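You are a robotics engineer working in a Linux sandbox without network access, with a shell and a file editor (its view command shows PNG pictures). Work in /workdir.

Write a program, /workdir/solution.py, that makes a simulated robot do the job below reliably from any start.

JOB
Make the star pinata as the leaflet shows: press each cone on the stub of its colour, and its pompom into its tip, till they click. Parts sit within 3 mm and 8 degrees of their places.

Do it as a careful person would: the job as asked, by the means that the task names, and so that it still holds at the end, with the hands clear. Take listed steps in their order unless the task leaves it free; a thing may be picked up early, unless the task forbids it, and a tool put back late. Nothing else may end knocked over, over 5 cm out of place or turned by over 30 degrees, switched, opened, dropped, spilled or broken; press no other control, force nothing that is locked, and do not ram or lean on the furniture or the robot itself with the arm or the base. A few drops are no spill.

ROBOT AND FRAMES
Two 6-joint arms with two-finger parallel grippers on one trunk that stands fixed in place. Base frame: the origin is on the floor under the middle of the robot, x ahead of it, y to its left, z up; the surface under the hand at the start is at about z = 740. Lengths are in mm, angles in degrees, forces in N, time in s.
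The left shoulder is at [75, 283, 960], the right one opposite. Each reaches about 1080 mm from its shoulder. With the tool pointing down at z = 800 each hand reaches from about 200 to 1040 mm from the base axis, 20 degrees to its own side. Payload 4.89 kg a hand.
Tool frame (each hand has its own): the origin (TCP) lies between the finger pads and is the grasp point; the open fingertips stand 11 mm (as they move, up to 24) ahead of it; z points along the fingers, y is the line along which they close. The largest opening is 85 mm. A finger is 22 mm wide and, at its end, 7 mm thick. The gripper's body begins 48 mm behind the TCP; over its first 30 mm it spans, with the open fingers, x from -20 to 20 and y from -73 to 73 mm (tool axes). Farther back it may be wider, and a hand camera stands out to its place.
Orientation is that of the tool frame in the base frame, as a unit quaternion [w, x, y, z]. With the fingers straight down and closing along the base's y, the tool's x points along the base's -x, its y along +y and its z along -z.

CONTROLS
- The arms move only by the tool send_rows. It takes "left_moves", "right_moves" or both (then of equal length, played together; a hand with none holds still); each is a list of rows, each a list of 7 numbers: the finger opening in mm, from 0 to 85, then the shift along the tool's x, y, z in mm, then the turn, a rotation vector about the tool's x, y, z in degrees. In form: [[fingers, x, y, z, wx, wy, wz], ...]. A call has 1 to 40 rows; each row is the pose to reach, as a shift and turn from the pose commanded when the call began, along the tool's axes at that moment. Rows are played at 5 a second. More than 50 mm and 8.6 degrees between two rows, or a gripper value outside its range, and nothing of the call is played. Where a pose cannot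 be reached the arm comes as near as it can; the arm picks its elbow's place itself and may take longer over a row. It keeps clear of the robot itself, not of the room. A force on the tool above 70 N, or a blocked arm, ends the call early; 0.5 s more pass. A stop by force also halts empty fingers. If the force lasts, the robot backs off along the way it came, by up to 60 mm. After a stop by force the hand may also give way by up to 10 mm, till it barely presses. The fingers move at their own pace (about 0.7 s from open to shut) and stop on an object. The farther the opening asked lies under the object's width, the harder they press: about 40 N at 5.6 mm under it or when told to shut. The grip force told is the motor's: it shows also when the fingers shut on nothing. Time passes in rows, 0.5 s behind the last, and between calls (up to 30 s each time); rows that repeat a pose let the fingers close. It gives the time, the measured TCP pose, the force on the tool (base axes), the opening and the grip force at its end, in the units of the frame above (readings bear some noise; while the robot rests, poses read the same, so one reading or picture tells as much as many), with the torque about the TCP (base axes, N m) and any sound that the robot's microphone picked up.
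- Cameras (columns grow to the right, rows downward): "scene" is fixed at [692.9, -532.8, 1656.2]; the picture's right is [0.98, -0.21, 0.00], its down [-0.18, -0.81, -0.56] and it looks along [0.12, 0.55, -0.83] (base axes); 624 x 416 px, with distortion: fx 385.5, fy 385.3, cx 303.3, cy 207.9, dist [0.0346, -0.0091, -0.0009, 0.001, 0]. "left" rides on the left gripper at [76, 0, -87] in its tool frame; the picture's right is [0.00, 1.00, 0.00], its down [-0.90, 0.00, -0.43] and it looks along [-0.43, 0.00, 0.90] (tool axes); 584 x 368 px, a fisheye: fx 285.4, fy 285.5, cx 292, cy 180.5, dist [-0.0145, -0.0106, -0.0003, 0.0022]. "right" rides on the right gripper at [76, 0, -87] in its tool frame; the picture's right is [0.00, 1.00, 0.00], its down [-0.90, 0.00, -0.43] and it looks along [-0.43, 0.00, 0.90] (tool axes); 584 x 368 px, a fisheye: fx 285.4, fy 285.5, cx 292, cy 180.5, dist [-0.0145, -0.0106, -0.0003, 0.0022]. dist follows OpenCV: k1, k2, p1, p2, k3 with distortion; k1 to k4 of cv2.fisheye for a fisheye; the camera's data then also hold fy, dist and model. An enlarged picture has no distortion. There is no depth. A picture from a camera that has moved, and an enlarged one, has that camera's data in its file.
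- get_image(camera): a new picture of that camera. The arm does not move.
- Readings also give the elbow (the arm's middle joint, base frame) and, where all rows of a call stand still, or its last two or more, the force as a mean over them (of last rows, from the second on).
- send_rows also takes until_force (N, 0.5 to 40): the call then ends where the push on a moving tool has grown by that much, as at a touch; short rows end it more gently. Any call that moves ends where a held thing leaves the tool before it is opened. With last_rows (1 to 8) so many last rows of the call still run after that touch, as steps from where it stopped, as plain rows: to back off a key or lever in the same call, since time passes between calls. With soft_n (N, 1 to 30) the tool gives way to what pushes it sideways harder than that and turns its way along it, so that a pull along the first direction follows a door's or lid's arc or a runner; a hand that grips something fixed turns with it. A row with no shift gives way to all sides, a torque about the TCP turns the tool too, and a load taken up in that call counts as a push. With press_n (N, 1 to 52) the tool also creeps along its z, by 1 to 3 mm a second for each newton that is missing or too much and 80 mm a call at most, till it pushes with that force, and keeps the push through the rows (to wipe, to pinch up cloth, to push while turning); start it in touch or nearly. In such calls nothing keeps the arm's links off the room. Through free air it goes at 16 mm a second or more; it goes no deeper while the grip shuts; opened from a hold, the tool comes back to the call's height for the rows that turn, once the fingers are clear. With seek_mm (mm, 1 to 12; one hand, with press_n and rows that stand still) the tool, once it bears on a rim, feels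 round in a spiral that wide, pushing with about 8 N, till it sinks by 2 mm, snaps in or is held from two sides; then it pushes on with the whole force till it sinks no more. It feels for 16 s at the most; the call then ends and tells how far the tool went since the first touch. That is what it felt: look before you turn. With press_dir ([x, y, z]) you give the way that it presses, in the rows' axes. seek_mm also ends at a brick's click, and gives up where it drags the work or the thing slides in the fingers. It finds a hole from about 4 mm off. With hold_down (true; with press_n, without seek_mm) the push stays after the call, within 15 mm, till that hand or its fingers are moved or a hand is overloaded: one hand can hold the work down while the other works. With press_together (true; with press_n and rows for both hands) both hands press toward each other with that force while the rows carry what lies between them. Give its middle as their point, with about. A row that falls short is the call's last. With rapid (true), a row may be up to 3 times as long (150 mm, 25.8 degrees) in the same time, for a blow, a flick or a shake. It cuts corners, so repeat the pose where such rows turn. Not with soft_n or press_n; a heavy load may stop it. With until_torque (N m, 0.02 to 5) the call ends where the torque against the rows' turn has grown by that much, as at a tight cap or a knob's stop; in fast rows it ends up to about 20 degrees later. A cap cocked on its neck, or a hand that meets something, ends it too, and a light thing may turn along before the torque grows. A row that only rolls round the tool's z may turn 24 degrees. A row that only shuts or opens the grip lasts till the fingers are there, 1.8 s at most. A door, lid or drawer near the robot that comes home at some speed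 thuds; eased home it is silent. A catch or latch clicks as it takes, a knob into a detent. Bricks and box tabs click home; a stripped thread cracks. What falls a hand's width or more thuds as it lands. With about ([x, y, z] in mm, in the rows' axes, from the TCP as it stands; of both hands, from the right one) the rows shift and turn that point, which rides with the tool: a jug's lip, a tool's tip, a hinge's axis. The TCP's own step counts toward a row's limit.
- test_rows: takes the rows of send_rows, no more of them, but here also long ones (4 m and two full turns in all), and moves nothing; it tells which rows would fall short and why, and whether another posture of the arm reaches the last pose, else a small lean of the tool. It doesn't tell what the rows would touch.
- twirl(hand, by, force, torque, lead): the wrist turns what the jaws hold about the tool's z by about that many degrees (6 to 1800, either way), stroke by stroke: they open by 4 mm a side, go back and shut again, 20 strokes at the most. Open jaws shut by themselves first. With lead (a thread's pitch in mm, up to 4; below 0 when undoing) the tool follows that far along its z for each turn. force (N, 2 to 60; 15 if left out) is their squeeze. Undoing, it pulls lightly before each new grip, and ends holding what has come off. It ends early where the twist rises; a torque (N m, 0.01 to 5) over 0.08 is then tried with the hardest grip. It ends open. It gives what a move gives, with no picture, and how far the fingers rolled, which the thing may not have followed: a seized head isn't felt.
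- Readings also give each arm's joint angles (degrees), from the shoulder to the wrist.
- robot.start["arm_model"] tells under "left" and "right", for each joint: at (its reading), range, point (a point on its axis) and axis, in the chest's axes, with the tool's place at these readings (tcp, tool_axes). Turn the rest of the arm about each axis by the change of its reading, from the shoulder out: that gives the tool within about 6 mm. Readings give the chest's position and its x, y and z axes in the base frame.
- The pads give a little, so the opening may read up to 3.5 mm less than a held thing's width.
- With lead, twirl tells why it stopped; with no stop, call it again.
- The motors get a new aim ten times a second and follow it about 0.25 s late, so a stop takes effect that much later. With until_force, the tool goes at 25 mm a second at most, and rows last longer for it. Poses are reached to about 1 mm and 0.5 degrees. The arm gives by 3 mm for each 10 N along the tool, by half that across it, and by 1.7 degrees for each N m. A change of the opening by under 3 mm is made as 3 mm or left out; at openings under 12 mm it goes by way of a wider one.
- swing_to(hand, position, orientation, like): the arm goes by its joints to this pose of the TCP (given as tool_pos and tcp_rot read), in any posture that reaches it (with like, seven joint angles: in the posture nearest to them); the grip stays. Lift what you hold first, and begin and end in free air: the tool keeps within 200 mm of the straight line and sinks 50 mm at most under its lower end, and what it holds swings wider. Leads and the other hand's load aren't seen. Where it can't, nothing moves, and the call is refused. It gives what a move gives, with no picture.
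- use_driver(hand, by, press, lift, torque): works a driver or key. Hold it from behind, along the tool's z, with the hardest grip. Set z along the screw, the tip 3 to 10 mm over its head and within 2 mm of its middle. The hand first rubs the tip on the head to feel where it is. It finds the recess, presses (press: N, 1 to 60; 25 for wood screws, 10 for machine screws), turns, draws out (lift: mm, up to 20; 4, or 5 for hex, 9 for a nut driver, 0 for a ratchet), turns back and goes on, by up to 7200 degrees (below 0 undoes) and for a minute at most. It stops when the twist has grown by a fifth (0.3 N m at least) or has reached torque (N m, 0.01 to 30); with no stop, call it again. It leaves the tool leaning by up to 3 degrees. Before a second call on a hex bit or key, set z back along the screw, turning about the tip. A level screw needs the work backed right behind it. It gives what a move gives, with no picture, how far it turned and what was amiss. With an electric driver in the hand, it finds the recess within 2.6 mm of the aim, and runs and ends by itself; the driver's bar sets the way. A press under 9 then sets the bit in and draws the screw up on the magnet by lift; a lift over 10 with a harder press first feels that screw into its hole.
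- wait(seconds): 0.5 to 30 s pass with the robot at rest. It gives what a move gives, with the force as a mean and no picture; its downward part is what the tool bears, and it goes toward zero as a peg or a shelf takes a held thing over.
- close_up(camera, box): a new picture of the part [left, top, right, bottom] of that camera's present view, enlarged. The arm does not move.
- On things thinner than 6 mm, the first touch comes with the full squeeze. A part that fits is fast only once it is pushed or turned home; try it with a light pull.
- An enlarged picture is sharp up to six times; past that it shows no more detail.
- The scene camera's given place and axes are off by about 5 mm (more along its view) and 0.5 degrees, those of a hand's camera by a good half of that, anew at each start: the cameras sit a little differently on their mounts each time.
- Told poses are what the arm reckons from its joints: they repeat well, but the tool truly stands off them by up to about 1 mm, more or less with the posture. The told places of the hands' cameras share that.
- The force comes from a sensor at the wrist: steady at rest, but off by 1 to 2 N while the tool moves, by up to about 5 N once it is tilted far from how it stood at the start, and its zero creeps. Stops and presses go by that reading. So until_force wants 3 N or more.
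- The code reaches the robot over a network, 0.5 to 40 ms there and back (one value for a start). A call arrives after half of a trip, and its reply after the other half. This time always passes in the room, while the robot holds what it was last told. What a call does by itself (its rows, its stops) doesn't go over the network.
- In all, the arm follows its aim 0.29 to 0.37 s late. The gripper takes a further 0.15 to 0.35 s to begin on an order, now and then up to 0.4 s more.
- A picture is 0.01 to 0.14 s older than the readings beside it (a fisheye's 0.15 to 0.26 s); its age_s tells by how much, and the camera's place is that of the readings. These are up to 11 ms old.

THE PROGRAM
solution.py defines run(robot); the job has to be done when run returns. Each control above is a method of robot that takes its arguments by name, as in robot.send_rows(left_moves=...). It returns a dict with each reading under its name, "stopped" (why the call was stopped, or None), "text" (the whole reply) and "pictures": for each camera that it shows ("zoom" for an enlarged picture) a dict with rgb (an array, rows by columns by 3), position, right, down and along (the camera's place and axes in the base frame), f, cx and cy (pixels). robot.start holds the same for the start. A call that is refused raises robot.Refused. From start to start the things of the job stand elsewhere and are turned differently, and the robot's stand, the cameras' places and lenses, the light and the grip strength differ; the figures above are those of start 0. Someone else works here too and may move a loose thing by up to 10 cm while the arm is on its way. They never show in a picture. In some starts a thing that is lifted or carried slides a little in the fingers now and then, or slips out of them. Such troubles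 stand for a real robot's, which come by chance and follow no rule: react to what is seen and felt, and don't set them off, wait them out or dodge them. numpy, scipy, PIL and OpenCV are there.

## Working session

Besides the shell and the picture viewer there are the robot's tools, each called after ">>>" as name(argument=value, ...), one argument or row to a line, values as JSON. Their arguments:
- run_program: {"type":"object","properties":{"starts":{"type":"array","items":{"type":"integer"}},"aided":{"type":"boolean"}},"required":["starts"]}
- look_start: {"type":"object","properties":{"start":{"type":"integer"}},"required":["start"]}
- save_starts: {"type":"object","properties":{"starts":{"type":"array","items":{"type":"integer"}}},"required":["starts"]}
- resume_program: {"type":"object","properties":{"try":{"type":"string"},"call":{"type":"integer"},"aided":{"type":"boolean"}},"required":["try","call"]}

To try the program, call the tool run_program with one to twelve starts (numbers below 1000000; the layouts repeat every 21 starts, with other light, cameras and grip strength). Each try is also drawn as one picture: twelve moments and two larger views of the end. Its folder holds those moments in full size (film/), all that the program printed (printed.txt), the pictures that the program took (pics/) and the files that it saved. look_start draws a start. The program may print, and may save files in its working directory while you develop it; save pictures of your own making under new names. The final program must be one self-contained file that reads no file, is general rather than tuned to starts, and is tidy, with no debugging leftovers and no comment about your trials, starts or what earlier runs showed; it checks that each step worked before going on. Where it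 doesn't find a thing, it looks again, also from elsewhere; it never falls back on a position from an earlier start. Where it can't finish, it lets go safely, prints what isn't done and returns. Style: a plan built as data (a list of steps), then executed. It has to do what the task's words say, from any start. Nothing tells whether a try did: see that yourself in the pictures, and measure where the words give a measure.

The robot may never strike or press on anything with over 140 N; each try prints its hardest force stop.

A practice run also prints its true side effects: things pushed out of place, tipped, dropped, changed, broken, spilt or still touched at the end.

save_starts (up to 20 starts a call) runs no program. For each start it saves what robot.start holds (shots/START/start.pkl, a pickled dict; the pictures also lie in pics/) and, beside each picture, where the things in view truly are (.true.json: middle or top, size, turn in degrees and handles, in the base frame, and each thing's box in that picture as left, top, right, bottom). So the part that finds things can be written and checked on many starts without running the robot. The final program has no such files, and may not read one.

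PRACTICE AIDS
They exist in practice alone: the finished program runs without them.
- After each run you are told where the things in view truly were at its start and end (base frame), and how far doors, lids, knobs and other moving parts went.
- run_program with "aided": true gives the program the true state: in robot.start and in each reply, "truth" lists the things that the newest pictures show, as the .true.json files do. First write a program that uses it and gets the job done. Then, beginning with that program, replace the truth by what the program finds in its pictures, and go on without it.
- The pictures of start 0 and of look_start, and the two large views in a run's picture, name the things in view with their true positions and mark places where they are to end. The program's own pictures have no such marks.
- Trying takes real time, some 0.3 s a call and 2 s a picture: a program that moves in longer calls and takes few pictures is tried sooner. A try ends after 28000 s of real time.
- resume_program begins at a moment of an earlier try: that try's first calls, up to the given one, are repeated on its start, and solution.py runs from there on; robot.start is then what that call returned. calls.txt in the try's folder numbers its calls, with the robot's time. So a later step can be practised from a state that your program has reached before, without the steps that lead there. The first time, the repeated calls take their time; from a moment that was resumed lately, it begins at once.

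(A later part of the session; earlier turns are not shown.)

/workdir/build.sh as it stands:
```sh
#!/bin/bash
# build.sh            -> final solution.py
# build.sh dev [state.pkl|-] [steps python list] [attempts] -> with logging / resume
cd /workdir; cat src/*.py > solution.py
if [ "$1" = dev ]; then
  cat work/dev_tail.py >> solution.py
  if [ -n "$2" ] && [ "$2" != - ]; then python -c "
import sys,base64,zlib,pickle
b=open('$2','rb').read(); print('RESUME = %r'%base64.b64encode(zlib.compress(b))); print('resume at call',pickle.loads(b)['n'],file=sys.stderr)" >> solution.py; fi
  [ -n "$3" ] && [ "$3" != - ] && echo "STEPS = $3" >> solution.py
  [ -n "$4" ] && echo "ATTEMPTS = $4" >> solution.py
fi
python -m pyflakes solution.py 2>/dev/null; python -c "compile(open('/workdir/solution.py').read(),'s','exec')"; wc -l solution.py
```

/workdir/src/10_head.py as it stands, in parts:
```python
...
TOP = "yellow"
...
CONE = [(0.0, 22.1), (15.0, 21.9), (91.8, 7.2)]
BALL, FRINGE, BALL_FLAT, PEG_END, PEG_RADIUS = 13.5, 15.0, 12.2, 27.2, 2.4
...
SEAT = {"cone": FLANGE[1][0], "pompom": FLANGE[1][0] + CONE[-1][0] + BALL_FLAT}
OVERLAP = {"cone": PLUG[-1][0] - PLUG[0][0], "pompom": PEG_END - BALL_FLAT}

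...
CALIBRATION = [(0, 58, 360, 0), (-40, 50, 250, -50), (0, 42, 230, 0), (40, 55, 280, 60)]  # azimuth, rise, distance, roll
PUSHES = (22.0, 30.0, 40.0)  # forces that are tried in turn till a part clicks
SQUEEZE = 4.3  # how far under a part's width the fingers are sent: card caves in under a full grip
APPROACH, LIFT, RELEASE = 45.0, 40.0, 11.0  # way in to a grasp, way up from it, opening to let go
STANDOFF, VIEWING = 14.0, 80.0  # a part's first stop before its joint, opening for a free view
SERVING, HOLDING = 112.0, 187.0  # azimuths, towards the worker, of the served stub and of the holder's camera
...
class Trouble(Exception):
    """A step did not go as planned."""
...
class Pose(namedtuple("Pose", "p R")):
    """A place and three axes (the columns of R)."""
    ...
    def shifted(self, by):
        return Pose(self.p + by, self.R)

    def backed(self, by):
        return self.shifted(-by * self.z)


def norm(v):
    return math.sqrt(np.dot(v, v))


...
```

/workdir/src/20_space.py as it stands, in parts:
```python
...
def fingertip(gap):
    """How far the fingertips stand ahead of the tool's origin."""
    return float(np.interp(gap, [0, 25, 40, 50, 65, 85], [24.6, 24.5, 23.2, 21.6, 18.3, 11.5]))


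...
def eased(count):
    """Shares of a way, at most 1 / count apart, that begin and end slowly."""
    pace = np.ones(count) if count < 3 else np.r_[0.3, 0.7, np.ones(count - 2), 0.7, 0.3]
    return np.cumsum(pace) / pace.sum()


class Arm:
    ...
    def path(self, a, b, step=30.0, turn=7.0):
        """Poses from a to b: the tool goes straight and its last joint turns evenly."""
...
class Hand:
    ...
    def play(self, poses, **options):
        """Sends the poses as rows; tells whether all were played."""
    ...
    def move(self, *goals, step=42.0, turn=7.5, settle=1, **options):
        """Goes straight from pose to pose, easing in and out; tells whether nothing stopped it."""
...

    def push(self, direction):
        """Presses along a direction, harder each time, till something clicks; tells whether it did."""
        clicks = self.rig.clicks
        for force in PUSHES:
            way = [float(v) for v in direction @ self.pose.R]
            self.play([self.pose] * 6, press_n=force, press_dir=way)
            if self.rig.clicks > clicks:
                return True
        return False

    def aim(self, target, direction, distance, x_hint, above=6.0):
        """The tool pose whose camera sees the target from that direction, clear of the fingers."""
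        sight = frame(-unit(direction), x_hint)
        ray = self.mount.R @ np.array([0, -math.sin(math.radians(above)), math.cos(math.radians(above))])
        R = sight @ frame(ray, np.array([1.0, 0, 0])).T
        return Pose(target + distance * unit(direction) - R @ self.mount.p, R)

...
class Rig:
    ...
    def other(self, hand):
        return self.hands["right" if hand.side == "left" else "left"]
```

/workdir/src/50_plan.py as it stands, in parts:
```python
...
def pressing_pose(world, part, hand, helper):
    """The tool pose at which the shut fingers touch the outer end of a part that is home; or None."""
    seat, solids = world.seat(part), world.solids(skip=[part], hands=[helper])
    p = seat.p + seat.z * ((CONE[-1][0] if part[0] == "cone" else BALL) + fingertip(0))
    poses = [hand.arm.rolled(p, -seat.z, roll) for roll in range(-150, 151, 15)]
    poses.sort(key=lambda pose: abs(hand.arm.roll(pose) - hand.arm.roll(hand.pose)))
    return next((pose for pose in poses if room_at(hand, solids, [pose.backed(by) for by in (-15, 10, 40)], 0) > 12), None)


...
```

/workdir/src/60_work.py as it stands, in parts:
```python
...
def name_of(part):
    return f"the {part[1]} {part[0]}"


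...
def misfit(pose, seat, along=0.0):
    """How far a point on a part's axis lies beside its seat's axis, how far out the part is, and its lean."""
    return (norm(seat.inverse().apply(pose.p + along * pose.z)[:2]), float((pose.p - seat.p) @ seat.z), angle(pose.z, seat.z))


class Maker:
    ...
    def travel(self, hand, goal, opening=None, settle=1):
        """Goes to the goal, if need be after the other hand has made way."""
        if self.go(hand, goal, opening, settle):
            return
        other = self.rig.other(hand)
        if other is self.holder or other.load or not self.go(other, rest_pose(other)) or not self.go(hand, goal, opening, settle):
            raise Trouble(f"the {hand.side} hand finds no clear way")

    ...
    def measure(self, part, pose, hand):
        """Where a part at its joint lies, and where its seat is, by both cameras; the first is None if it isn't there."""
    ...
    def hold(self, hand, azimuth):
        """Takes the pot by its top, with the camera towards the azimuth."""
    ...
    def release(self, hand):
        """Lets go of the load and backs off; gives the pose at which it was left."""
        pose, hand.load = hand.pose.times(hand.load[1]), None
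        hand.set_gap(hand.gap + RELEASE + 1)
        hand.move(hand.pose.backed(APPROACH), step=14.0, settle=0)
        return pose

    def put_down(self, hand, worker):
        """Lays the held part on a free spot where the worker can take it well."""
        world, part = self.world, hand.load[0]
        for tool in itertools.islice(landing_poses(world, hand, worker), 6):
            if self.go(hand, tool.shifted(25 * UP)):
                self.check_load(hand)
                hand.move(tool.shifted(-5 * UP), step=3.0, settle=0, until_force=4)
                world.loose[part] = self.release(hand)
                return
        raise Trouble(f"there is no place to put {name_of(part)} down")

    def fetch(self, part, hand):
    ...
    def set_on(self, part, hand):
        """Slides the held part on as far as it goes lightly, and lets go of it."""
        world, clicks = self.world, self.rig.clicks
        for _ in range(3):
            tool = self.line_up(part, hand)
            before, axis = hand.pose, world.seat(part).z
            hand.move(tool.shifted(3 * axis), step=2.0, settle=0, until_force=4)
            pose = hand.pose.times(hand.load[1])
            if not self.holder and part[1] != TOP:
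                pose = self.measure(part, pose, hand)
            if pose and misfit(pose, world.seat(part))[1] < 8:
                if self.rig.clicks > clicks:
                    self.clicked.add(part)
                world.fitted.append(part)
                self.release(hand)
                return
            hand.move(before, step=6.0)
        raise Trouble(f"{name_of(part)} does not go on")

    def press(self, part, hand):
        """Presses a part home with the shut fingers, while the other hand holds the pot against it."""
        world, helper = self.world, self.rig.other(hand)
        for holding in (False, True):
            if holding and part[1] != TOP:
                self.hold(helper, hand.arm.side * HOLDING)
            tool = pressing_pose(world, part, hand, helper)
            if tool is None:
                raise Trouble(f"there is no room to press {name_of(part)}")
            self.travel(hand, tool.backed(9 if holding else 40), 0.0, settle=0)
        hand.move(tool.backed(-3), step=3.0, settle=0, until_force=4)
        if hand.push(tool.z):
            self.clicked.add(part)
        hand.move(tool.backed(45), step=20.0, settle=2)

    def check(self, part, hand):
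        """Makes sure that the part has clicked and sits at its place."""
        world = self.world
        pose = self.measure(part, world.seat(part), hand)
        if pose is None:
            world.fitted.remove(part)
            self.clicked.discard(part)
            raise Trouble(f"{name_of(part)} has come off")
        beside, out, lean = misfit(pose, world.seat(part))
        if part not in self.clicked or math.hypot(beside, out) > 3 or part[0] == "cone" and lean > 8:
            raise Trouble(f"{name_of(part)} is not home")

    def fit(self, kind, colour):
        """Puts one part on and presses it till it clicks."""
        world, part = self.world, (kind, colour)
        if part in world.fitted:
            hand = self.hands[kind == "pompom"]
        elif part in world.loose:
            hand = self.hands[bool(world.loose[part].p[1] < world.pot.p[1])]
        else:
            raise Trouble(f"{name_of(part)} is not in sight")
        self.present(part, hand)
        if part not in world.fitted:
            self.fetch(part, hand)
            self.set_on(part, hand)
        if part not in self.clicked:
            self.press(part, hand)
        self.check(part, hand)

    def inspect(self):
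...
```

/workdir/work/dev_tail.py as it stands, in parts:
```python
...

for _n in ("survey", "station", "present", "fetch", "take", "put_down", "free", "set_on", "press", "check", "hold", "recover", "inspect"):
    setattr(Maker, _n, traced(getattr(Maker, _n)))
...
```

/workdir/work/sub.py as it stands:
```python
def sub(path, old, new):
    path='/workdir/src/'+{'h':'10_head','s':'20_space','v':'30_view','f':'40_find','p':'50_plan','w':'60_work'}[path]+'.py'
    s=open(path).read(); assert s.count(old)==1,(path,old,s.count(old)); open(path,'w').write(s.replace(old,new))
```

```bash
cd /workdir; cut -c1-250 runs/021_start0/printed.txt
```

```text
==== step 3 ('fit', 'cone', 'orange') after call 32
present (cone, orange) left
  hold right 94.62
  #33 t65 R 9 rows  -> [749.8  19.9 914.8] F[1.1 0.1 0.5] gap 35.7/40 of 0.0
  #34 close_up right
  = pot_likeness 0.93 (0.0s)
  = locate_pot [750.2  19.3 831.1] yaw -8.2 [truth #34 [750.  19. 812.] tilt 0 yaw -8.0] (0.1s)
  #35 t66 R 2 rows  -> [750.1  20.8 914.8] F[0.8 0.4 0.4] gap 54.0/0 of 54.0
  #36 t68 R 2 rows  -> [750.1  20.7 954. ] F[ 0.3  0.  -0.3] gap 54.0/0 of 54.0
  #37 t71 R 13 rows  -> [643.2  25.7 985.6] F[ 1.1 -0.2 -0.3] gap 80.1/0 of 80.0
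fetch (cone, orange) left
  #38 t74 L 13 rows  -> [811.4 313.1 915.3] F[-0.3  0.   0.2] gap 80.4/0 of 80.0
  #39 close_up left
  = locate 1/1 views orange cone mid [808.4 313.1 767. ] az 157 tilt 98 [truth #39 [809. 313. 765.] tilt 101 yaw -113.0] like (0.76) (0.3s)
  = choose_grasp Grasp(cost 1.4 <[829.  298.4 785.3] z az 18.8 tilt 150.3 x az 151.6> open 58 direct True) load <[-14.6   0.   19.6] z az 0.0 tilt 104.0 x az -180.0> (0.8s)
  #40 t78 L 10 rows  -> [807.3 291.1 825. ] F[ 0.7 -0.9 -2.2] gap 58.5/0 of 58.1
  #41 close_up left
  = locate 2/2 views orange cone mid [808.7 312.7 765.4] az 156 tilt 102 [truth #41 [809. 313. 765.] tilt 101 yaw -113.0] like (0.76, 0.74) (0.6s)
  = choose_grasp Grasp(cost 1.5 <[827.9 298.5 785.5] z az 13.8 tilt 147.0 x az 151.0> open 58 direct True) load <[-14.6  -0.   19.6] z az 0.0 tilt 104.0 x az -180.0> (0.3s)
  #42 t80 L 1 rows  -> [804.1 292.6 823.9] F[ 0.5 -0.7 -2.5] gap 58.5/0 of 58.1
  take (cone, orange) left Grasp(cost 1.5 <[827.9 298.5 785.5] z az 13.8 tilt 147.0 x az 151.0> open 58 direct True)
    #43 t82 L 11 rows {'until_force': 5} -> [827.7 298.5 784.3] F[ 0.5 -1.4 -2.6] gap 58.5/0 of 58.1
    #44 t84 L 2 rows  -> [827.7 298.7 784.6] F[ 0.7 -1.5 -2.5] gap 42.3/13 of 39.8
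    #45 t86 L 5 rows  -> [827.8 298.9 825.2] F[ 0.5 -1.  -2.2] gap 42.3/13 of 39.8
set_on (cone, orange) left
  #46 t89 L 13 rows  -> [719.3 105.1 889.9] F[-0.1  0.6  0.6] gap 42.9/15 of 39.8
  #47 close_up left
  #48 close_up right
  = measure in seat frame [-0.7 -0.6 31.4] lean 1.7 moved [-1.1  0.2 -0.2] 1.8 | orange cone mid [705.2 132.  889.3] az 112 tilt 63 [truth #48 [705. 132. 888.] tilt 63 yaw -144.0] | pot [751.2  18.6 831.2] yaw -8.4 [truth #48 [750.  19. 812.] tilt 0 
  #49 t91 L 2 rows  -> [719.9 105.1 889.7] F[-0.1  0.6  0.1] gap 42.9/16 of 39.8
  #50 t94 L 14 rows {'until_force': 4} -> [728.6  81.7 878.8] F[-0.3  0.2  0.3] gap 42.9/15 of 39.8
  #51 close_up left
  #52 close_up right
  = measure in seat frame [-0.6  0.1  3.4] lean 0.2 moved [ 0.6 -0.2 -0.2] 0.1 | orange cone mid [715.3 108.5 877.2] az 112 tilt 65 [truth #52 [715. 109. 876.] tilt 65 yaw -145.0] | pot [751.3  18.2 831.6] yaw -8.2 [truth #52 [750.  19. 812.] tilt 0 
  #53 t96 L 2 rows  -> [728.6  81.6 878.8] F[0.  0.5 0.3] gap 55.2/0 of 54.9
  #54 t98 L 6 rows  -> [738.2  78.2 921.9] F[-0.7  0.1  0.4] gap 55.2/0 of 54.9
press (cone, orange) left
  #55 t102 L 15 rows  -> [679.  197.3 924.4] F[1.1 0.1 0.6] gap 0.0/24 of 0.0
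  hold right 187.00
    #56 t104 R 10 rows  -> [751.5  17.7 954.9] F[0.1 0.7 0.4] gap 54.0/0 of 54.0
    #57 close_up right
    = pot_likeness 0.90 (0.0s)
    = locate_pot [749.7  19.4 831.1] yaw -7.9 [truth #57 [750.  19. 812.] tilt 0 yaw -8.0] (0.1s)
    #58 t107 R 10 rows {'until_force': 7} -> [749.7  19.2 914.4] F[0.3 0.6 0.6] gap 54.0/0 of 54.0
    #59 t109 R 2 rows  -> [749.7  18.7 914.5] F[ 0.2 -1.7  0.5] gap 36.0/40 of 0.0
  #60 t110 L 1 rows  -> [687.  173.5 909.3] F[0.4 0.  0.4] gap 0.0/24 of 0.0
  #61 t111 L 5 rows {'until_force': 4} -> [690.  167.3 906. ] F[0.7 1.2 1.1] gap 0.0/24 of 0.0 stopped in row 5 (left hand): the force on the tool changed by as much as was asked; the commanded pose now lies on the row's line, as far along as th
  #62 t113 L 6 rows {'press_n': 22.0} -> [693.  162.5 905.6] F[-5.9 14.5 10.7] gap 0.0/30 of 0.0
  #63 t115 L 6 rows {'press_n': 30.0} -> [693.6 160.9 905.9] F[-9.3 22.7 17.6] gap 0.0/30 of 0.0
  #64 t117 L 6 rows {'press_n': 40.0} -> [695.3 157.6 904.4] F[-12.2  28.6  21.4] gap 0.0/30 of 0.0
  #65 t119 L 7 rows  -> [678.  192.4 915.8] F[1.1 0.1 0.8] gap 0.0/24 of 0.0
check (cone, orange) left
  #66 close_up left
  #67 close_up right
  = measure in seat frame [ 0.2 -0.2  3.8] lean 6.0 moved [0.5 3.3 1.3] 6.5 | orange cone mid [714.6 111.9 871.8] az 111 tilt 71 [truth #67 [715. 110. 871.] tilt 72 yaw -150.0] | pot [751.2  19.3 830.9] yaw -8.4 [truth #67 [751.  18. 813.] tilt 1 yaw
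fit cone orange: the orange cone is not home
LEFT [('fit', 'cone', 'orange'), ('fit', 'cone', 'blue')]
```

```bash
cd /workdir; python - <<'EOF'
import sys; sys.path.insert(0,'work')
from sub import sub
sub('w','''            hand.move(tool.shifted(3 * axis), step=2.0, settle=0, until_force=4)
''','''            hand.move(tool.shifted(-4 * axis), step=2.0, settle=2, until_force=7)
''')
sub('w','''                self.release(hand)
                return
''','''                self.release(hand)
                self.measure(part, pose, hand)
                return
''')
EOF
./build.sh dev runs/013_start0/state_03.pkl "range(3,6)" 1
```

```text
2067 solution.py
resume at call 32
```

>>> resume_program(
  try="013_start0",
  call=32,
  aided=true,
)

```text
start 0: the program ran to its end; ended at 120 s after 37 calls; force stops 0; side effects: pinata pot is still touched; picture: runs/022_start0/film.png
truly, at the start (base frame, mm): papered pinata pot middle [779.0, 22.0, 812.0], turned -39.0 degrees; yellow cone middle [700.0, 303.0, 767.0], turned -158.0 degrees; red cone middle [880.0, 481.0, 795.0], turned -92.0 degrees; blue cone middle [721.0, 384.0, 765.0], turned 13.0 degrees; orange cone middle [809.0, 313.0, 765.0], turned -113.0 degrees; green cone middle [692.0, 510.0, 765.0], turned 97.0 degrees; pink cone middle [787.0, 380.0, 765.0], turned 2.0 degrees; purple cone middle [870.0, 407.0, 765.0], turned -115.0 degrees; yellow pompom middle [735.0, -210.0, 768.0], turned -90.0 degrees; red pompom middle [800.0, -145.0, 768.0], turned -90.0 degrees; blue pompom middle [865.0, -145.0, 768.0], turned -90.0 degrees; orange pompom middle [683.0, -166.0, 749.0], turned 69.0 degrees; green pompom middle [758.0, -338.0, 750.0], turned -19.0 degrees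; pink pompom middle [670.0, -310.0, 750.0], turned -125.0 degrees; purple pompom middle [911.0, -279.0, 749.0], turned 60.0 degrees; pompom board middle [800.0, -210.0, 751.0], turned -90.0 degrees
truly, at the end (base frame, mm): papered pinata pot middle [754.0, 13.0, 813.0], turned -9.0 degrees; yellow cone middle [700.0, 303.0, 767.0], turned -158.0 degrees; red cone middle [880.0, 481.0, 795.0], turned -92.0 degrees; blue cone middle [721.0, 384.0, 765.0], turned 13.0 degrees; orange cone middle [718.0, 106.0, 871.0], turned -150.0 degrees; green cone middle [692.0, 510.0, 765.0], turned 97.0 degrees; pink cone middle [787.0, 380.0, 765.0], turned 1.0 degrees; purple cone middle [870.0, 407.0, 765.0], turned -115.0 degrees; yellow pompom middle [735.0, -210.0, 768.0], turned -90.0 degrees; red pompom middle [800.0, -145.0, 768.0], turned -90.0 degrees; blue pompom middle [865.0, -145.0, 768.0], turned -90.0 degrees; orange pompom middle [683.0, -166.0, 749.0], turned 69.0 degrees; green pompom middle [758.0, -338.0, 750.0], turned -19.0 degrees; pink pompom middle [670.0, -310.0, 750.0], turned -125.0 degrees; purple pompom middle [911.0, -279.0, 749.0], turned 60.0 degrees; pompom board middle [800.0, -210.0, 751.0], turned -90.0 degrees
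 4.4  3.8] gap 42.9/16 of 39.8
  #51 close_up left
  #52 close_up right
  = measure in seat frame [-0.6  0.2  1.5] lean 0.0 moved [ 0.3 -0.1  0.1] 0.1 | orange cone mid [718.5 103.3 876. ] az 112 tilt 65 [truth #52 [718. 104. 875.] tilt 65 yaw -145.0] | pot [753.4  14.3 831.3] yaw -8.5 [truth #52 [753.  15. 812.] tilt 0 yaw -9.0] (0.2s)
  #53 t97 L 2 rows  -> [732.   76.5 877.1] F[-0.1  0.8  0.8] gap 55.2/0 of 54.9
  #54 t99 L 6 rows  -> [741.3  71.9 918.6] F[-0.2  0.4 -0.2] gap 55.2/0 of 54.9
  #55 close_up left
  #56 close_up right
  = measure in seat frame [ 0.2 -0.2  3.4] lean 6.9 moved [-0.9  1.3  1.5] 7.0 | orange cone mid [717.9 106.9 872.5] az 110 tilt 71 [truth #56 [718. 107. 871.] tilt 72 yaw -151.0] | pot [753.4  14.6 831.3] yaw -8.4 [truth #56 [753.  15. 812.] tilt 0 yaw -9.0] (0.2s)
press (cone, orange) left
  #57 t103 L 15 rows  -> [681.4 194.3 923.7] F[1.2 0.1 0.2] gap 0.0/24 of 0.0
  hold right 187.00
    #58 t106 R 10 rows  -> [752.9  14.6 954.7] F[0.1 0.6 0.7] gap 54.0/0 of 54.0
    #59 close_up right
    = pot_likeness 0.91 (0.0s)
    = locate_pot [752.3  15.  831.1] yaw -8.1 [truth #59 [753.  15. 812.] tilt 0 yaw -9.0] (0.1s)
    #60 t108 R 10 rows {'until_force': 7} -> [752.5  14.7 914.1] F[0.2 0.4 0.5] gap 54.0/0 of 54.0
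    #61 t110 R 2 rows  -> [752.5  14.5 914.2] F[ 0.2 -0.7  0.2] gap 36.0/39 of 0.0
  #62 t111 L 1 rows  -> [689.9 168.7 909. ] F[0.8 0.9 0.5] gap 0.0/24 of 0.0
  #63 t113 L 4 rows {'until_force': 4} -> [693.8 163.3 906. ] F[0.4 2.  1.1] gap 0.0/30 of 0.0 stopped in row 4 (left hand): the force on the tool changed by as much as was asked; the commanded pose now lies on the row's line, as far along as th
  #64 t115 L 6 rows {'press_n': 22.0} -> [695.5 159.  905.6] F[-6.2 15.9 12.1] gap 0.0/30 of 0.0
  #65 t116 L 6 rows {'press_n': 30.0} -> [696.5 157.1 905.7] F[-9.  22.1 16.8] gap 0.0/30 of 0.0
  #66 t118 L 6 rows {'press_n': 40.0} -> [698.7 153.5 904.2] F[-11.1  26.4  20.3] gap 0.0/30 of 0.0
  #67 t120 L 7 rows  -> [680.8 189.1 916.2] F[0.9 0.3 0.3] gap 0.0/24 of 0.0
check (cone, orange) left
  #68 close_up left
  #69 close_up right
  = measure in seat frame [ 0.3 -0.2  3.7] lean 6.0 moved [0.1 3.1 1.5] 6.5 | orange cone mid [717.3 107.4 872.1] az 111 tilt 71 [truth #69 [718. 106. 871.] tilt 72 yaw -150.0] | pot [753.5  14.8 831.2] yaw -8.5 [truth #69 [754.  13. 813.] tilt 1 yaw -9.0] (0.2s)
fit cone orange: the orange cone is not home
LEFT [('fit', 'cone', 'orange'), ('fit', 'cone', 'blue'), ('fit', 'cone', 'green')]
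```

```bash
cd /workdir; cut -c1-220 runs/022_start0/printed.txt | sed -n '22,$p'
```

```text
    #43 t82 L 11 rows {'until_force': 5} -> [828.1 299.5 784.5] F[ 0.  -1.5 -2.6] gap 58.5/0 of 58.1
    #44 t84 L 2 rows  -> [827.8 298.7 784.6] F[ 0.4 -1.2 -2.1] gap 42.3/13 of 39.8
    #45 t86 L 5 rows  -> [828.3 299.3 824.8] F[ 0.6 -1.3 -3. ] gap 42.3/13 of 39.8
set_on (cone, orange) left
  #46 t89 L 13 rows  -> [719.1 105.8 890.8] F[-0.5  0.3  0.5] gap 42.9/15 of 39.8
  #47 close_up left
  #48 close_up right
  = measure in seat frame [-0.2 -0.7 32.8] lean 2.2 moved [-0.4  0.9 -0.3] 2.2 | orange cone mid [705.  132.7 890.7] az 112 tilt 63 [truth #48 [705. 133. 889.] tilt 63 yaw -144.0] | pot [751.2  18.6 831.2] yaw -8.4 [trut
  #49 t90 L 2 rows  -> [719.8 105.8 889.6] F[0.  0.8 0.5] gap 42.9/16 of 39.8
  #50 t95 L 20 rows {'until_force': 7} -> [732.   76.4 877.1] F[-2.1  4.4  3.8] gap 42.9/16 of 39.8
  #51 close_up left
  #52 close_up right
  = measure in seat frame [-0.6  0.2  1.5] lean 0.0 moved [ 0.3 -0.1  0.1] 0.1 | orange cone mid [718.5 103.3 876. ] az 112 tilt 65 [truth #52 [718. 104. 875.] tilt 65 yaw -145.0] | pot [753.4  14.3 831.3] yaw -8.5 [trut
  #53 t97 L 2 rows  -> [732.   76.5 877.1] F[-0.1  0.8  0.8] gap 55.2/0 of 54.9
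  #54 t99 L 6 rows  -> [741.3  71.9 918.6] F[-0.2  0.4 -0.2] gap 55.2/0 of 54.9
  #55 close_up left
  #56 close_up right
  = measure in seat frame [ 0.2 -0.2  3.4] lean 6.9 moved [-0.9  1.3  1.5] 7.0 | orange cone mid [717.9 106.9 872.5] az 110 tilt 71 [truth #56 [718. 107. 871.] tilt 72 yaw -151.0] | pot [753.4  14.6 831.3] yaw -8.4 [trut
press (cone, orange) left
  #57 t103 L 15 rows  -> [681.4 194.3 923.7] F[1.2 0.1 0.2] gap 0.0/24 of 0.0
  hold right 187.00
    #58 t106 R 10 rows  -> [752.9  14.6 954.7] F[0.1 0.6 0.7] gap 54.0/0 of 54.0
    #59 close_up right
    = pot_likeness 0.91 (0.0s)
    = locate_pot [752.3  15.  831.1] yaw -8.1 [truth #59 [753.  15. 812.] tilt 0 yaw -9.0] (0.1s)
    #60 t108 R 10 rows {'until_force': 7} -> [752.5  14.7 914.1] F[0.2 0.4 0.5] gap 54.0/0 of 54.0
    #61 t110 R 2 rows  -> [752.5  14.5 914.2] F[ 0.2 -0.7  0.2] gap 36.0/39 of 0.0
  #62 t111 L 1 rows  -> [689.9 168.7 909. ] F[0.8 0.9 0.5] gap 0.0/24 of 0.0
  #63 t113 L 4 rows {'until_force': 4} -> [693.8 163.3 906. ] F[0.4 2.  1.1] gap 0.0/30 of 0.0 stopped in row 4 (left hand): the force on the tool changed by as much as was asked; the commanded pose now lies on the row's
  #64 t115 L 6 rows {'press_n': 22.0} -> [695.5 159.  905.6] F[-6.2 15.9 12.1] gap 0.0/30 of 0.0
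  #65 t116 L 6 rows {'press_n': 30.0} -> [696.5 157.1 905.7] F[-9.  22.1 16.8] gap 0.0/30 of 0.0
  #66 t118 L 6 rows {'press_n': 40.0} -> [698.7 153.5 904.2] F[-11.1  26.4  20.3] gap 0.0/30 of 0.0
  #67 t120 L 7 rows  -> [680.8 189.1 916.2] F[0.9 0.3 0.3] gap 0.0/24 of 0.0
check (cone, orange) left
  #68 close_up left
  #69 close_up right
  = measure in seat frame [ 0.3 -0.2  3.7] lean 6.0 moved [0.1 3.1 1.5] 6.5 | orange cone mid [717.3 107.4 872.1] az 111 tilt 71 [truth #69 [718. 106. 871.] tilt 72 yaw -150.0] | pot [753.5  14.8 831.2] yaw -8.5 [truth #
fit cone orange: the orange cone is not home
LEFT [('fit', 'cone', 'orange'), ('fit', 'cone', 'blue'), ('fit', 'cone', 'green')]
```

```bash
cd /workdir; python - <<'EOF'
import sys,re; sys.path.insert(0,'work')
from sub import sub
sub('w','''                self.measure(part, pose, hand)
                return
''','''                return
''')
sub('w','''            hand.move(tool.shifted(-4 * axis), step=2.0, settle=2, until_force=7)
''','''            hand.move(tool, step=2.5, settle=1, until_force=5)
''')
s=open('src/60_work.py').read()
a=s.index('    def press(self'); b=s.index('    def fit(self')
s=s[:a]+'''    def press(self, part, hand):
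        """Presses a part home with the shut fingers, while the other hand holds the pot against it."""
        world, helper = self.world, self.rig.other(hand)
        for holding in (False, True):
            if holding and part[1] != TOP:
                self.hold(helper, hand.arm.side * HOLDING)
            tool = pressing_pose(world, part, hand, helper)
            if tool is None:
                raise Trouble(f"there is no room to press {name_of(part)}")
            if norm(tool.backed(CLEAR).p - hand.pose.p) > 12:
                self.travel(hand, tool.backed(CLEAR), 0.0, settle=2)
        for pushed in range(3):
            pose = self.measure(part, world.seat(part), hand)
            if pose is None:
                world.fitted.remove(part)
                self.clicked.discard(part)
                raise Trouble(f"{name_of(part)} has come off")
            beside, out, lean = misfit(pose, world.seat(part))
            off, askew = math.hypot(beside, out), lean * (part[0] == "cone")
            if off < 3 and askew < 8 if part in self.clicked else pushed > 1 and off < 1.2 and askew < 2.5:
                return
            if pushed < 2:
                self.push_home(part, pose, hand, tool.R)
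        raise Trouble(f"{name_of(part)} does not click")

    def push_home(self, part, pose, hand, axes):
        """Meets the end of a loose part where it hangs, brings it onto the joint's axis and pushes."""
        clicks, seat = self.rig.clicks, self.world.seat(part)
        ends = [each.p + each.z * OUTER_END[part[0]] + seat.z * fingertip(0) for each in (pose, seat)]
        touch = Pose(ends[0], axes)
        hand.move(touch.backed(7), step=20.0, settle=0)
        hand.move(touch.backed(-3), step=2.5, settle=0, until_force=4)
        aside = ends[1] - ends[0]
        aside -= seat.z * (aside @ seat.z)
        if norm(aside) > 2:
            hand.press(STEADYING, [hand.pose.shifted(aside * share) for share in eased(5)])
        for force in PUSHES:
            if self.rig.clicks == clicks:
                hand.press(force, [hand.pose] * 6)
        if self.rig.clicks > clicks:
            self.clicked.add(part)
        hand.move(Pose(ends[1], axes).backed(CLEAR), step=20.0, settle=2)

'''+s[b:]
s=s.replace('''        if part not in self.clicked:
            self.press(part, hand)
        self.check(part, hand)
''','''        self.press(part, hand)
''')
open('src/60_work.py','w').write(s)
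s=open('src/20_space.py').read()
a=s.index('    def push(self'); b=s.index('    def aim(self')
s=s[:a]+'''    def press(self, force, poses):
        """Pushes along the fingers with a force while going through the poses."""
        self.play(poses + poses[-1:], press_n=force)

'''+s[b:]
open('src/20_space.py','w').write(s)
sub('p','''((CONE[-1][0] if part[0] == "cone" else BALL) + fingertip(0))''','''(OUTER_END[part[0]] + fingertip(0))''')
sub('p','''for by in (-15, 10, 40)], 0)''','''for by in (-15, 10, CLEAR)], 0)''')
sub('h','''OVERLAP = {''','''OUTER_END = {"cone": CONE[-1][0], "pompom": BALL}
OVERLAP = {''')
sub('h','''PUSHES = (22.0, 30.0, 40.0)  # forces that are tried in turn till a part clicks''','''STEADYING, PUSHES = 7.0, (22.0, 30.0, 40.0)  # force while a part is straightened; forces tried till it clicks''')
sub('h','''STANDOFF, VIEWING = 14.0, 80.0  # a part's first stop before its joint, opening for a free view''','''STANDOFF, CLEAR = 14.0, 40.0  # where a part first stops before its joint, and the pressing fingers before a part
VIEWING = 80.0  # opening for a free view''')
s=open('work/dev_tail.py').read()
s=s.replace('"press", "check", "hold"','"press", "push_home", "hold"')
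open('work/dev_tail.py','w').write(s)
EOF
./build.sh dev runs/013_start0/state_03.pkl "range(3,6)" 1
```

```text
2076 solution.py
resume at call 32
```

>>> resume_program(
  try="013_start0",
  call=32,
  aided=true,
)

```text
start 0: the program ran to its end; ended at 204 s after 84 calls; force stops 0; side effects: pinata pot is still touched; picture: runs/023_start0/film.png
truly, at the start (base frame, mm): papered pinata pot middle [779.0, 22.0, 812.0], turned -39.0 degrees; yellow cone middle [700.0, 303.0, 767.0], turned -158.0 degrees; red cone middle [880.0, 481.0, 795.0], turned -92.0 degrees; blue cone middle [721.0, 384.0, 765.0], turned 13.0 degrees; orange cone middle [809.0, 313.0, 765.0], turned -113.0 degrees; green cone middle [692.0, 510.0, 765.0], turned 97.0 degrees; pink cone middle [787.0, 380.0, 765.0], turned 2.0 degrees; purple cone middle [870.0, 407.0, 765.0], turned -115.0 degrees; yellow pompom middle [735.0, -210.0, 768.0], turned -90.0 degrees; red pompom middle [800.0, -145.0, 768.0], turned -90.0 degrees; blue pompom middle [865.0, -145.0, 768.0], turned -90.0 degrees; orange pompom middle [683.0, -166.0, 749.0], turned 69.0 degrees; green pompom middle [758.0, -338.0, 750.0], turned -19.0 degrees; pink pompom middle [670.0, -310.0, 750.0], turned -125.0 degrees; purple pompom middle [911.0, -279.0, 749.0], turned 60.0 degrees; pompom board middle [800.0, -210.0, 751.0], turned -90.0 degrees
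truly, at the end (base frame, mm): papered pinata pot middle [751.0, 20.0, 812.0], turned 52.0 degrees; yellow cone middle [700.0, 303.0, 767.0], turned -158.0 degrees; red cone middle [880.0, 481.0, 795.0], turned -92.0 degrees; blue cone middle [716.0, 130.0, 756.0], turned -177.0 degrees; orange cone middle [658.0, 34.0, 874.0], turned -86.0 degrees; green cone middle [692.0, 510.0, 765.0], turned 97.0 degrees; pink cone middle [787.0, 380.0, 765.0], turned 1.0 degrees; purple cone middle [870.0, 407.0, 765.0], turned -115.0 degrees; yellow pompom middle [735.0, -210.0, 768.0], turned -90.0 degrees; red pompom middle [800.0, -145.0, 768.0], turned -90.0 degrees; blue pompom middle [865.0, -145.0, 768.0], turned -90.0 degrees; orange pompom middle [683.0, -166.0, 749.0], turned 69.0 degrees; green pompom middle [758.0, -338.0, 750.0], turned -19.0 degrees; pink pompom middle [670.0, -310.0, 750.0], turned -125.0 degrees; purple pompom middle [911.0, -279.0, 749.0], turned 60.0 degrees; pompom board middle [800.0, -210.0, 751.0], turned -90.0 degrees
cone mid [715.5 107.8 871.9] az 112 tilt 65 [truth #98 [716. 130. 756.] tilt 101 yaw -177.0] | pot [751.1  21.  830.2] yaw 51.7 [truth #98 [751.  19. 812.] tilt 0 yaw 51.0] (0.3s)
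  push_home (cone, blue) <[731.2  69.4 852.3] z az 112.3 tilt 64.7 x az -68.3> left [[-0.2  0.9  0.3]
 [ 0.4  0.4 -0.8]
 [-0.9 -0.  -0.4]]
    #99 t176 L 5 rows  -> [690.  173.  905.1] F[1.2 0.1 0.7] gap 0.0/32 of 0.0
    #100 t178 L 5 rows {'until_force': 4} -> [692.9 164.5 899.9] F[0.8 0.5 0.4] gap 0.0/32 of 0.0
    #101 t180 L 8 rows {'press_n': 7.0} -> [700.6 150.2 896. ] F[0.4 0.5 0.2] gap 0.0/32 of 0.0
    #102 t182 L 7 rows {'press_n': 22.0} -> [714.2 114.9 877.7] F[0.6 0.7 0.4] gap 0.0/32 of 0.0
    #103 t184 L 7 rows {'press_n': 30.0} -> [722.   98.  871.6] F[-11.   20.1  13.6] gap 0.0/30 of 0.0
    #104 t186 L 7 rows {'press_n': 40.0} -> [723.9  94.8 871.5] F[-12.2  28.9  19.8] gap 0.0/30 of 0.0
    #105 t189 L 11 rows  -> [682.9 190.2 914. ] F[ 0.7 -0.2  0.1] gap 0.0/32 of 0.0
  #106 close_up left
  #107 close_up right
  = measure in seat frame [-2.5  0.1 -0.1] lean 12.7 moved [-0.7  0.8 -2. ] 12.7 | blue cone mid [713.8 111.9 863.2] az 113 tilt 77 [truth #107 [716. 130. 756.] tilt 101 yaw -177.0] | pot [750.9  20.9 830.5] yaw 51.9 [truth #107 [751.  19. 812.] tilt 0 yaw 52.0] (0.2s)
  push_home (cone, blue) <[731.1  70.6 853.1] z az 112.7 tilt 77.3 x az -68.4> left [[-0.2  0.9  0.3]
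 [ 0.4  0.4 -0.8]
 [-0.9 -0.  -0.4]]
    #108 t191 L 2 rows  -> [685.8 179.3 887. ] F[0.6 0.8 1.2] gap 0.0/32 of 0.0
    #109 t192 L 4 rows {'until_force': 4} -> [689.2 171.9 882.8] F[0.7 1.  0. ] gap 0.0/32 of 0.0
    #110 t194 L 8 rows {'press_n': 7.0} -> [699.4 149.2 896.1] F[0.9 0.6 0.3] gap 0.0/32 of 0.0
    #111 t196 L 7 rows {'press_n': 22.0} -> [714.  114.2 878.6] F[0.8 0.4 0.4] gap 0.0/32 of 0.0
    #112 t199 L 7 rows {'press_n': 30.0} -> [721.6  98.1 872. ] F[-7.8 20.3 13.2] gap 0.0/30 of 0.0
    #113 t201 L 7 rows {'press_n': 40.0} -> [723.1  95.4 871.8] F[-12.2  31.1  20.3] gap 0.0/30 of 0.0
    #114 t204 L 11 rows  -> [682.  189.6 914. ] F[0.6 0.1 0.4] gap 0.0/33 of 0.0
  #115 close_up left
  #116 close_up right
  = measure in seat frame [-2.5 -0.  -0.2] lean 12.9 moved [-0.6  1.7 -2.6] 12.9 | blue cone mid [713.5 112.6 862.9] az 113 tilt 77 [truth #116 [716. 130. 756.] tilt 101 yaw -177.0] | pot [750.6  21.8 830.3] yaw 51.8 [truth #116 [751.  20. 812.] tilt 0 yaw 52.0] (0.3s)
fit cone blue: the blue cone does not click
LEFT [('fit', 'cone', 'blue'), ('fit', 'cone', 'green')]
```

```bash
cd /workdir; cut -c1-200 runs/023_start0/printed.txt | sed -n '28,$p'
```

```text
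  #48 close_up right
  = measure in seat frame [-1.1 -0.3 32.4] lean 1.5 moved [-0.4  0.4  0.2] 1.4 | orange cone mid [705.4 133.2 889.3] az 111 tilt 63 [truth #48 [705. 133. 888.] tilt 64 yaw -145.0] | pot [751.1  18.6 8
  #49 t90 L 2 rows  -> [720.1 104.4 890.1] F[-0.2  0.9  0.6] gap 42.9/16 of 39.8
  #50 t94 L 14 rows {'until_force': 5} -> [730.2  79.3 878.3] F[-1.2  1.6  0.6] gap 42.9/16 of 39.8 stopped in row 14 (left hand): the force on the tool changed by as much as was asked; the commanded 
  #51 close_up left
  #52 close_up right
  = measure in seat frame [0.  0.1 1.6] lean 0.1 moved [ 0.2  0.1 -0.2] 0.1 | orange cone mid [716.1 107.2 876.4] az 112 tilt 65 [truth #52 [716. 107. 875.] tilt 65 yaw -145.0] | pot [751.2  18.5 831.
  #53 t96 L 2 rows  -> [730.2  79.3 878.3] F[-0.7  0.6  0.6] gap 55.2/0 of 54.9
  #54 t98 L 6 rows  -> [739.9  75.4 921.9] F[-0.7  0.4  0.3] gap 55.2/0 of 54.9
press (cone, orange) left
  #55 t102 L 17 rows  -> [679.5 198.  923.3] F[1.  0.1 0.4] gap 0.0/24 of 0.0
  hold right 187.00
    #56 t104 R 10 rows  -> [750.2  18.4 953.7] F[0.  0.5 0.2] gap 54.0/0 of 54.0
    #57 close_up right
    = pot_likeness 0.92 (0.0s)
    = locate_pot [750.1  19.  831.1] yaw -8.1 [truth #57 [751.  19. 812.] tilt 0 yaw -9.0] (0.1s)
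    #58 t107 R 10 rows {'until_force': 7} -> [751.1  19.2 915. ] F[0.6 0.9 0.6] gap 54.0/0 of 54.0
    #59 t109 R 2 rows  -> [751.1  18.8 915.1] F[ 0.1 -1.1  0.6] gap 36.0/40 of 0.0
  #60 close_up left
  #61 close_up right
  = measure in seat frame [ 0.7 -0.3  3.9] lean 6.7 moved [-0.7  4.3  1.7] 6.7 | orange cone mid [714.9 112.8 872.2] az 110 tilt 71 [truth #61 [715. 111. 871.] tilt 71 yaw -150.0] | pot [750.6  20.3 8
  push_home (cone, orange) <[729.8  72.  857.5] z az 110.1 tilt 71.3 x az -67.8> left [[-0.4  0.8  0.3]
 [ 0.3  0.5 -0.8]
 [-0.9 -0.3 -0.4]]
    #62 t110 L 2 rows  -> [690.  179.8 899.8] F[0.8 0.4 0.5] gap 0.0/25 of 0.0
    #63 t112 L 4 rows {'until_force': 4} -> [692.4 172.9 896.8] F[0.8 0.9 0.3] gap 0.0/24 of 0.0
    #64 t114 L 8 rows {'press_n': 7.0} -> [693.  166.2 904.9] F[-0.9  5.8  2.4] gap 0.0/30 of 0.0
    #65 t116 L 7 rows {'press_n': 22.0} -> [695.3 162.1 903.7] F[-5.5 16.2  9.4] gap 0.0/30 of 0.0 heard: snap
    #66 t118 L 7 rows  -> [680.7 194.8 917.7] F[0.7 0.3 0.2] gap 0.0/24 of 0.0
  #67 close_up left
  #68 close_up right
  = measure in seat frame [ 0.5 -0.3  1.1] lean 0.3 moved [-0.9  0.5  0.8] 0.2 | orange cone mid [715.2 108.3 875.5] az 112 tilt 65 [truth #68 [716. 106. 874.] tilt 65 yaw -146.0] | pot [750.4  20.2 8
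==== step 4 ('fit', 'cone', 'blue') after call 68
present (cone, blue) left
  hold right -173.00
  #69 t122 R 13 rows  -> [751.5  19.9 914.9] F[-1.2 -0.3  0.1] gap 36.0/40 of 0.0
  #70 close_up right
  = pot_likeness 0.95 (0.0s)
  = locate_pot [751.3  19.8 831.1] yaw 51.8 [truth #70 [751.  20. 812.] tilt 0 yaw 52.0] (0.1s)
  #71 t123 R 2 rows  -> [751.5  19.9 914.9] F[ 0.4 -0.1 -0.1] gap 54.0/0 of 54.0
  #72 t124 R 2 rows  -> [751.3  20.2 954.1] F[0.3 0.2 0.2] gap 54.0/0 of 54.0
  #73 t127 R 11 rows  -> [614.3  77.1 974.5] F[ 1.2  0.1 -0.8] gap 80.1/0 of 80.0
fetch (cone, blue) left
  #74 t131 L 14 rows  -> [676.1 341.1 936.2] F[-0.4 -1.2 -2. ] gap 80.4/0 of 80.0
  #75 close_up left
  = locate 1/1 views blue cone mid [721.1 383.5 766.1] az -77 tilt 103 [truth #75 [721. 384. 765.] tilt 101 yaw 13.0] like (0.80) (0.3s)
  = choose_grasp Grasp(cost 1.0 <[714.9 409.4 782.1] z az 103.5 tilt 153.2 x az -76.5> open 58 direct True) load <[-13.6   0.   13.4] z az -0.0 tilt 104.0 x az 180.0> (0.3s)
  #76 t137 L 24 rows  -> [719.2 389.2 822.6] F[-0.4 -0.1 -0.4] gap 58.5/0 of 58.1
  #77 close_up left
  = locate 2/2 views blue cone mid [721.6 383.9 765.5] az -77 tilt 102 [truth #77 [721. 384. 765.] tilt 101 yaw 13.0] like (0.80, 0.79) (0.6s)
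  = choose_grasp Grasp(cost 0.9 <[716.4 406.3 786.5] z az 103.0 tilt 153.5 x az -77.0> open 58 direct True) load <[-14.6   0.   19.6] z az 0.0 tilt 104.0 x az -180.0> (0.1s)
  #78 t139 L 1 rows  -> [720.8 386.6 826.5] F[-0.5  0.3 -0.9] gap 58.5/0 of 58.1
  take (cone, blue) left Grasp(cost 0.9 <[716.4 406.3 786.5] z az 103.0 tilt 153.5 x az -77.0> open 58 direct True)
    #79 t141 L 10 rows {'until_force': 5} -> [716.6 406.3 786.8] F[-1.1  0.1 -0.5] gap 58.5/0 of 58.1
    #80 t143 L 2 rows  -> [716.7 406.2 786.9] F[-0.9 -0.3 -1. ] gap 44.1/25 of 39.8
    #81 t145 L 5 rows  -> [716.3 406.  826.2] F[-0.8  0.4 -1.4] gap 44.1/24 of 39.8
set_on (cone, blue) left
  #82 t150 L 24 rows  -> [718.4 142.6 882.8] F[-0.4  0.2  0.4] gap 44.1/24 of 39.8
  #83 t153 L 6 rows  -> [720.4 105.8 890.5] F[0.1 0.5 0.4] gap 45.3/25 of 39.8
  #84 close_up left
  #85 close_up right
  = measure in seat frame [-0.2  0.  31.6] lean 1.2 moved [-0.1 -0.6  1.1] 1.0 | blue cone mid [706.6 132.9 889.8] az 112 tilt 64 [truth #85 [706. 133. 888.] tilt 63 yaw -154.0] | pot [751.7  19.  831
  #86 t154 L 2 rows  -> [720.3 105.9 890.3] F[-0.6  0.2  0.9] gap 45.3/26 of 39.8
  #87 t158 L 14 rows {'until_force': 5} -> [730.3  80.2 878.2] F[-0.8  1.6  1.1] gap 45.3/25 of 39.8 stopped in row 14 (left hand): the force on the tool changed by as much as was asked; the commanded
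  #88 close_up left
  #89 close_up right
  = measure in seat frame [1.6 0.5 0.7] lean 1.8 moved [ 0.7 -0.1  1.2] 1.3 | blue cone mid [716.8 107.4 877.1] az 112 tilt 66 [truth #89 [716. 108. 875.] tilt 65 yaw -154.0] | pot [751.4  19.5 831.8]
  #90 t160 L 2 rows  -> [730.3  80.2 878.2] F[-0.3  0.6  0.6] gap 57.3/0 of 57.3 heard: thud
  #91 t161 L 6 rows  -> [739.9  75.8 921.6] F[-0.4  0.4  0.4] gap 57.3/0 of 57.3
press (cone, blue) left
  #92 t166 L 17 rows  -> [679.6 199.3 925. ] F[0.8 0.6 0.4] gap 0.0/31 of 0.0
  hold right 187.00
    #93 t170 R 16 rows  -> [750.9  19.6 955.4] F[0.3 0.1 0.7] gap 54.0/0 of 54.0
    #94 close_up right
    = pot_likeness 0.87 (0.0s)
    = locate_pot [750.9  19.6 831.1] yaw 51.7 [truth #94 [751.  19. 812.] tilt 0 yaw 51.0] (0.1s)
    #95 t172 R 10 rows {'until_force': 7} -> [751.3  19.2 914.2] F[0.  0.1 0.1] gap 54.0/0 of 54.0
    #96 t174 R 2 rows  -> [751.4  19.1 914.2] F[-0.1  0.2  0.1] gap 35.7/40 of 0.0
  #97 close_up left
  #98 close_up right
  = measure in seat frame [-2.5 -0.7 -1.3] lean 0.6 moved [-0.3  0.9 -3.5] 0.6 | blue cone mid [715.5 107.8 871.9] az 112 tilt 65 [truth #98 [716. 130. 756.] tilt 101 yaw -177.0] | pot [751.1  21.  83
  push_home (cone, blue) <[731.2  69.4 852.3] z az 112.3 tilt 64.7 x az -68.3> left [[-0.2  0.9  0.3]
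 [ 0.4  0.4 -0.8]
 [-0.9 -0.  -0.4]]
    #99 t176 L 5 rows  -> [690.  173.  905.1] F[1.2 0.1 0.7] gap 0.0/32 of 0.0
    #100 t178 L 5 rows {'until_force': 4} -> [692.9 164.5 899.9] F[0.8 0.5 0.4] gap 0.0/32 of 0.0
    #101 t180 L 8 rows {'press_n': 7.0} -> [700.6 150.2 896. ] F[0.4 0.5 0.2] gap 0.0/32 of 0.0
    #102 t182 L 7 rows {'press_n': 22.0} -> [714.2 114.9 877.7] F[0.6 0.7 0.4] gap 0.0/32 of 0.0
    #103 t184 L 7 rows {'press_n': 30.0} -> [722.   98.  871.6] F[-11.   20.1  13.6] gap 0.0/30 of 0.0
    #104 t186 L 7 rows {'press_n': 40.0} -> [723.9  94.8 871.5] F[-12.2  28.9  19.8] gap 0.0/30 of 0.0
    #105 t189 L 11 rows  -> [682.9 190.2 914. ] F[ 0.7 -0.2  0.1] gap 0.0/32 of 0.0
  #106 close_up left
  #107 close_up right
  = measure in seat frame [-2.5  0.1 -0.1] lean 12.7 moved [-0.7  0.8 -2. ] 12.7 | blue cone mid [713.8 111.9 863.2] az 113 tilt 77 [truth #107 [716. 130. 756.] tilt 101 yaw -177.0] | pot [750.9  20.9
  push_home (cone, blue) <[731.1  70.6 853.1] z az 112.7 tilt 77.3 x az -68.4> left [[-0.2  0.9  0.3]
 [ 0.4  0.4 -0.8]
 [-0.9 -0.  -0.4]]
    #108 t191 L 2 rows  -> [685.8 179.3 887. ] F[0.6 0.8 1.2] gap 0.0/32 of 0.0
    #109 t192 L 4 rows {'until_force': 4} -> [689.2 171.9 882.8] F[0.7 1.  0. ] gap 0.0/32 of 0.0
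    #110 t194 L 8 rows {'press_n': 7.0} -> [699.4 149.2 896.1] F[0.9 0.6 0.3] gap 0.0/32 of 0.0
    #111 t196 L 7 rows {'press_n': 22.0} -> [714.  114.2 878.6] F[0.8 0.4 0.4] gap 0.0/32 of 0.0
    #112 t199 L 7 rows {'press_n': 30.0} -> [721.6  98.1 872. ] F[-7.8 20.3 13.2] gap 0.0/30 of 0.0
    #113 t201 L 7 rows {'press_n': 40.0} -> [723.1  95.4 871.8] F[-12.2  31.1  20.3] gap 0.0/30 of 0.0
    #114 t204 L 11 rows  -> [682.  189.6 914. ] F[0.6 0.1 0.4] gap 0.0/33 of 0.0
  #115 close_up left
  #116 close_up right
  = measure in seat frame [-2.5 -0.  -0.2] lean 12.9 moved [-0.6  1.7 -2.6] 12.9 | blue cone mid [713.5 112.6 862.9] az 113 tilt 77 [truth #116 [716. 130. 756.] tilt 101 yaw -177.0] | pot [750.6  21.8
fit cone blue: the blue cone does not click
LEFT [('fit', 'cone', 'blue'), ('fit', 'cone', 'green')]
```

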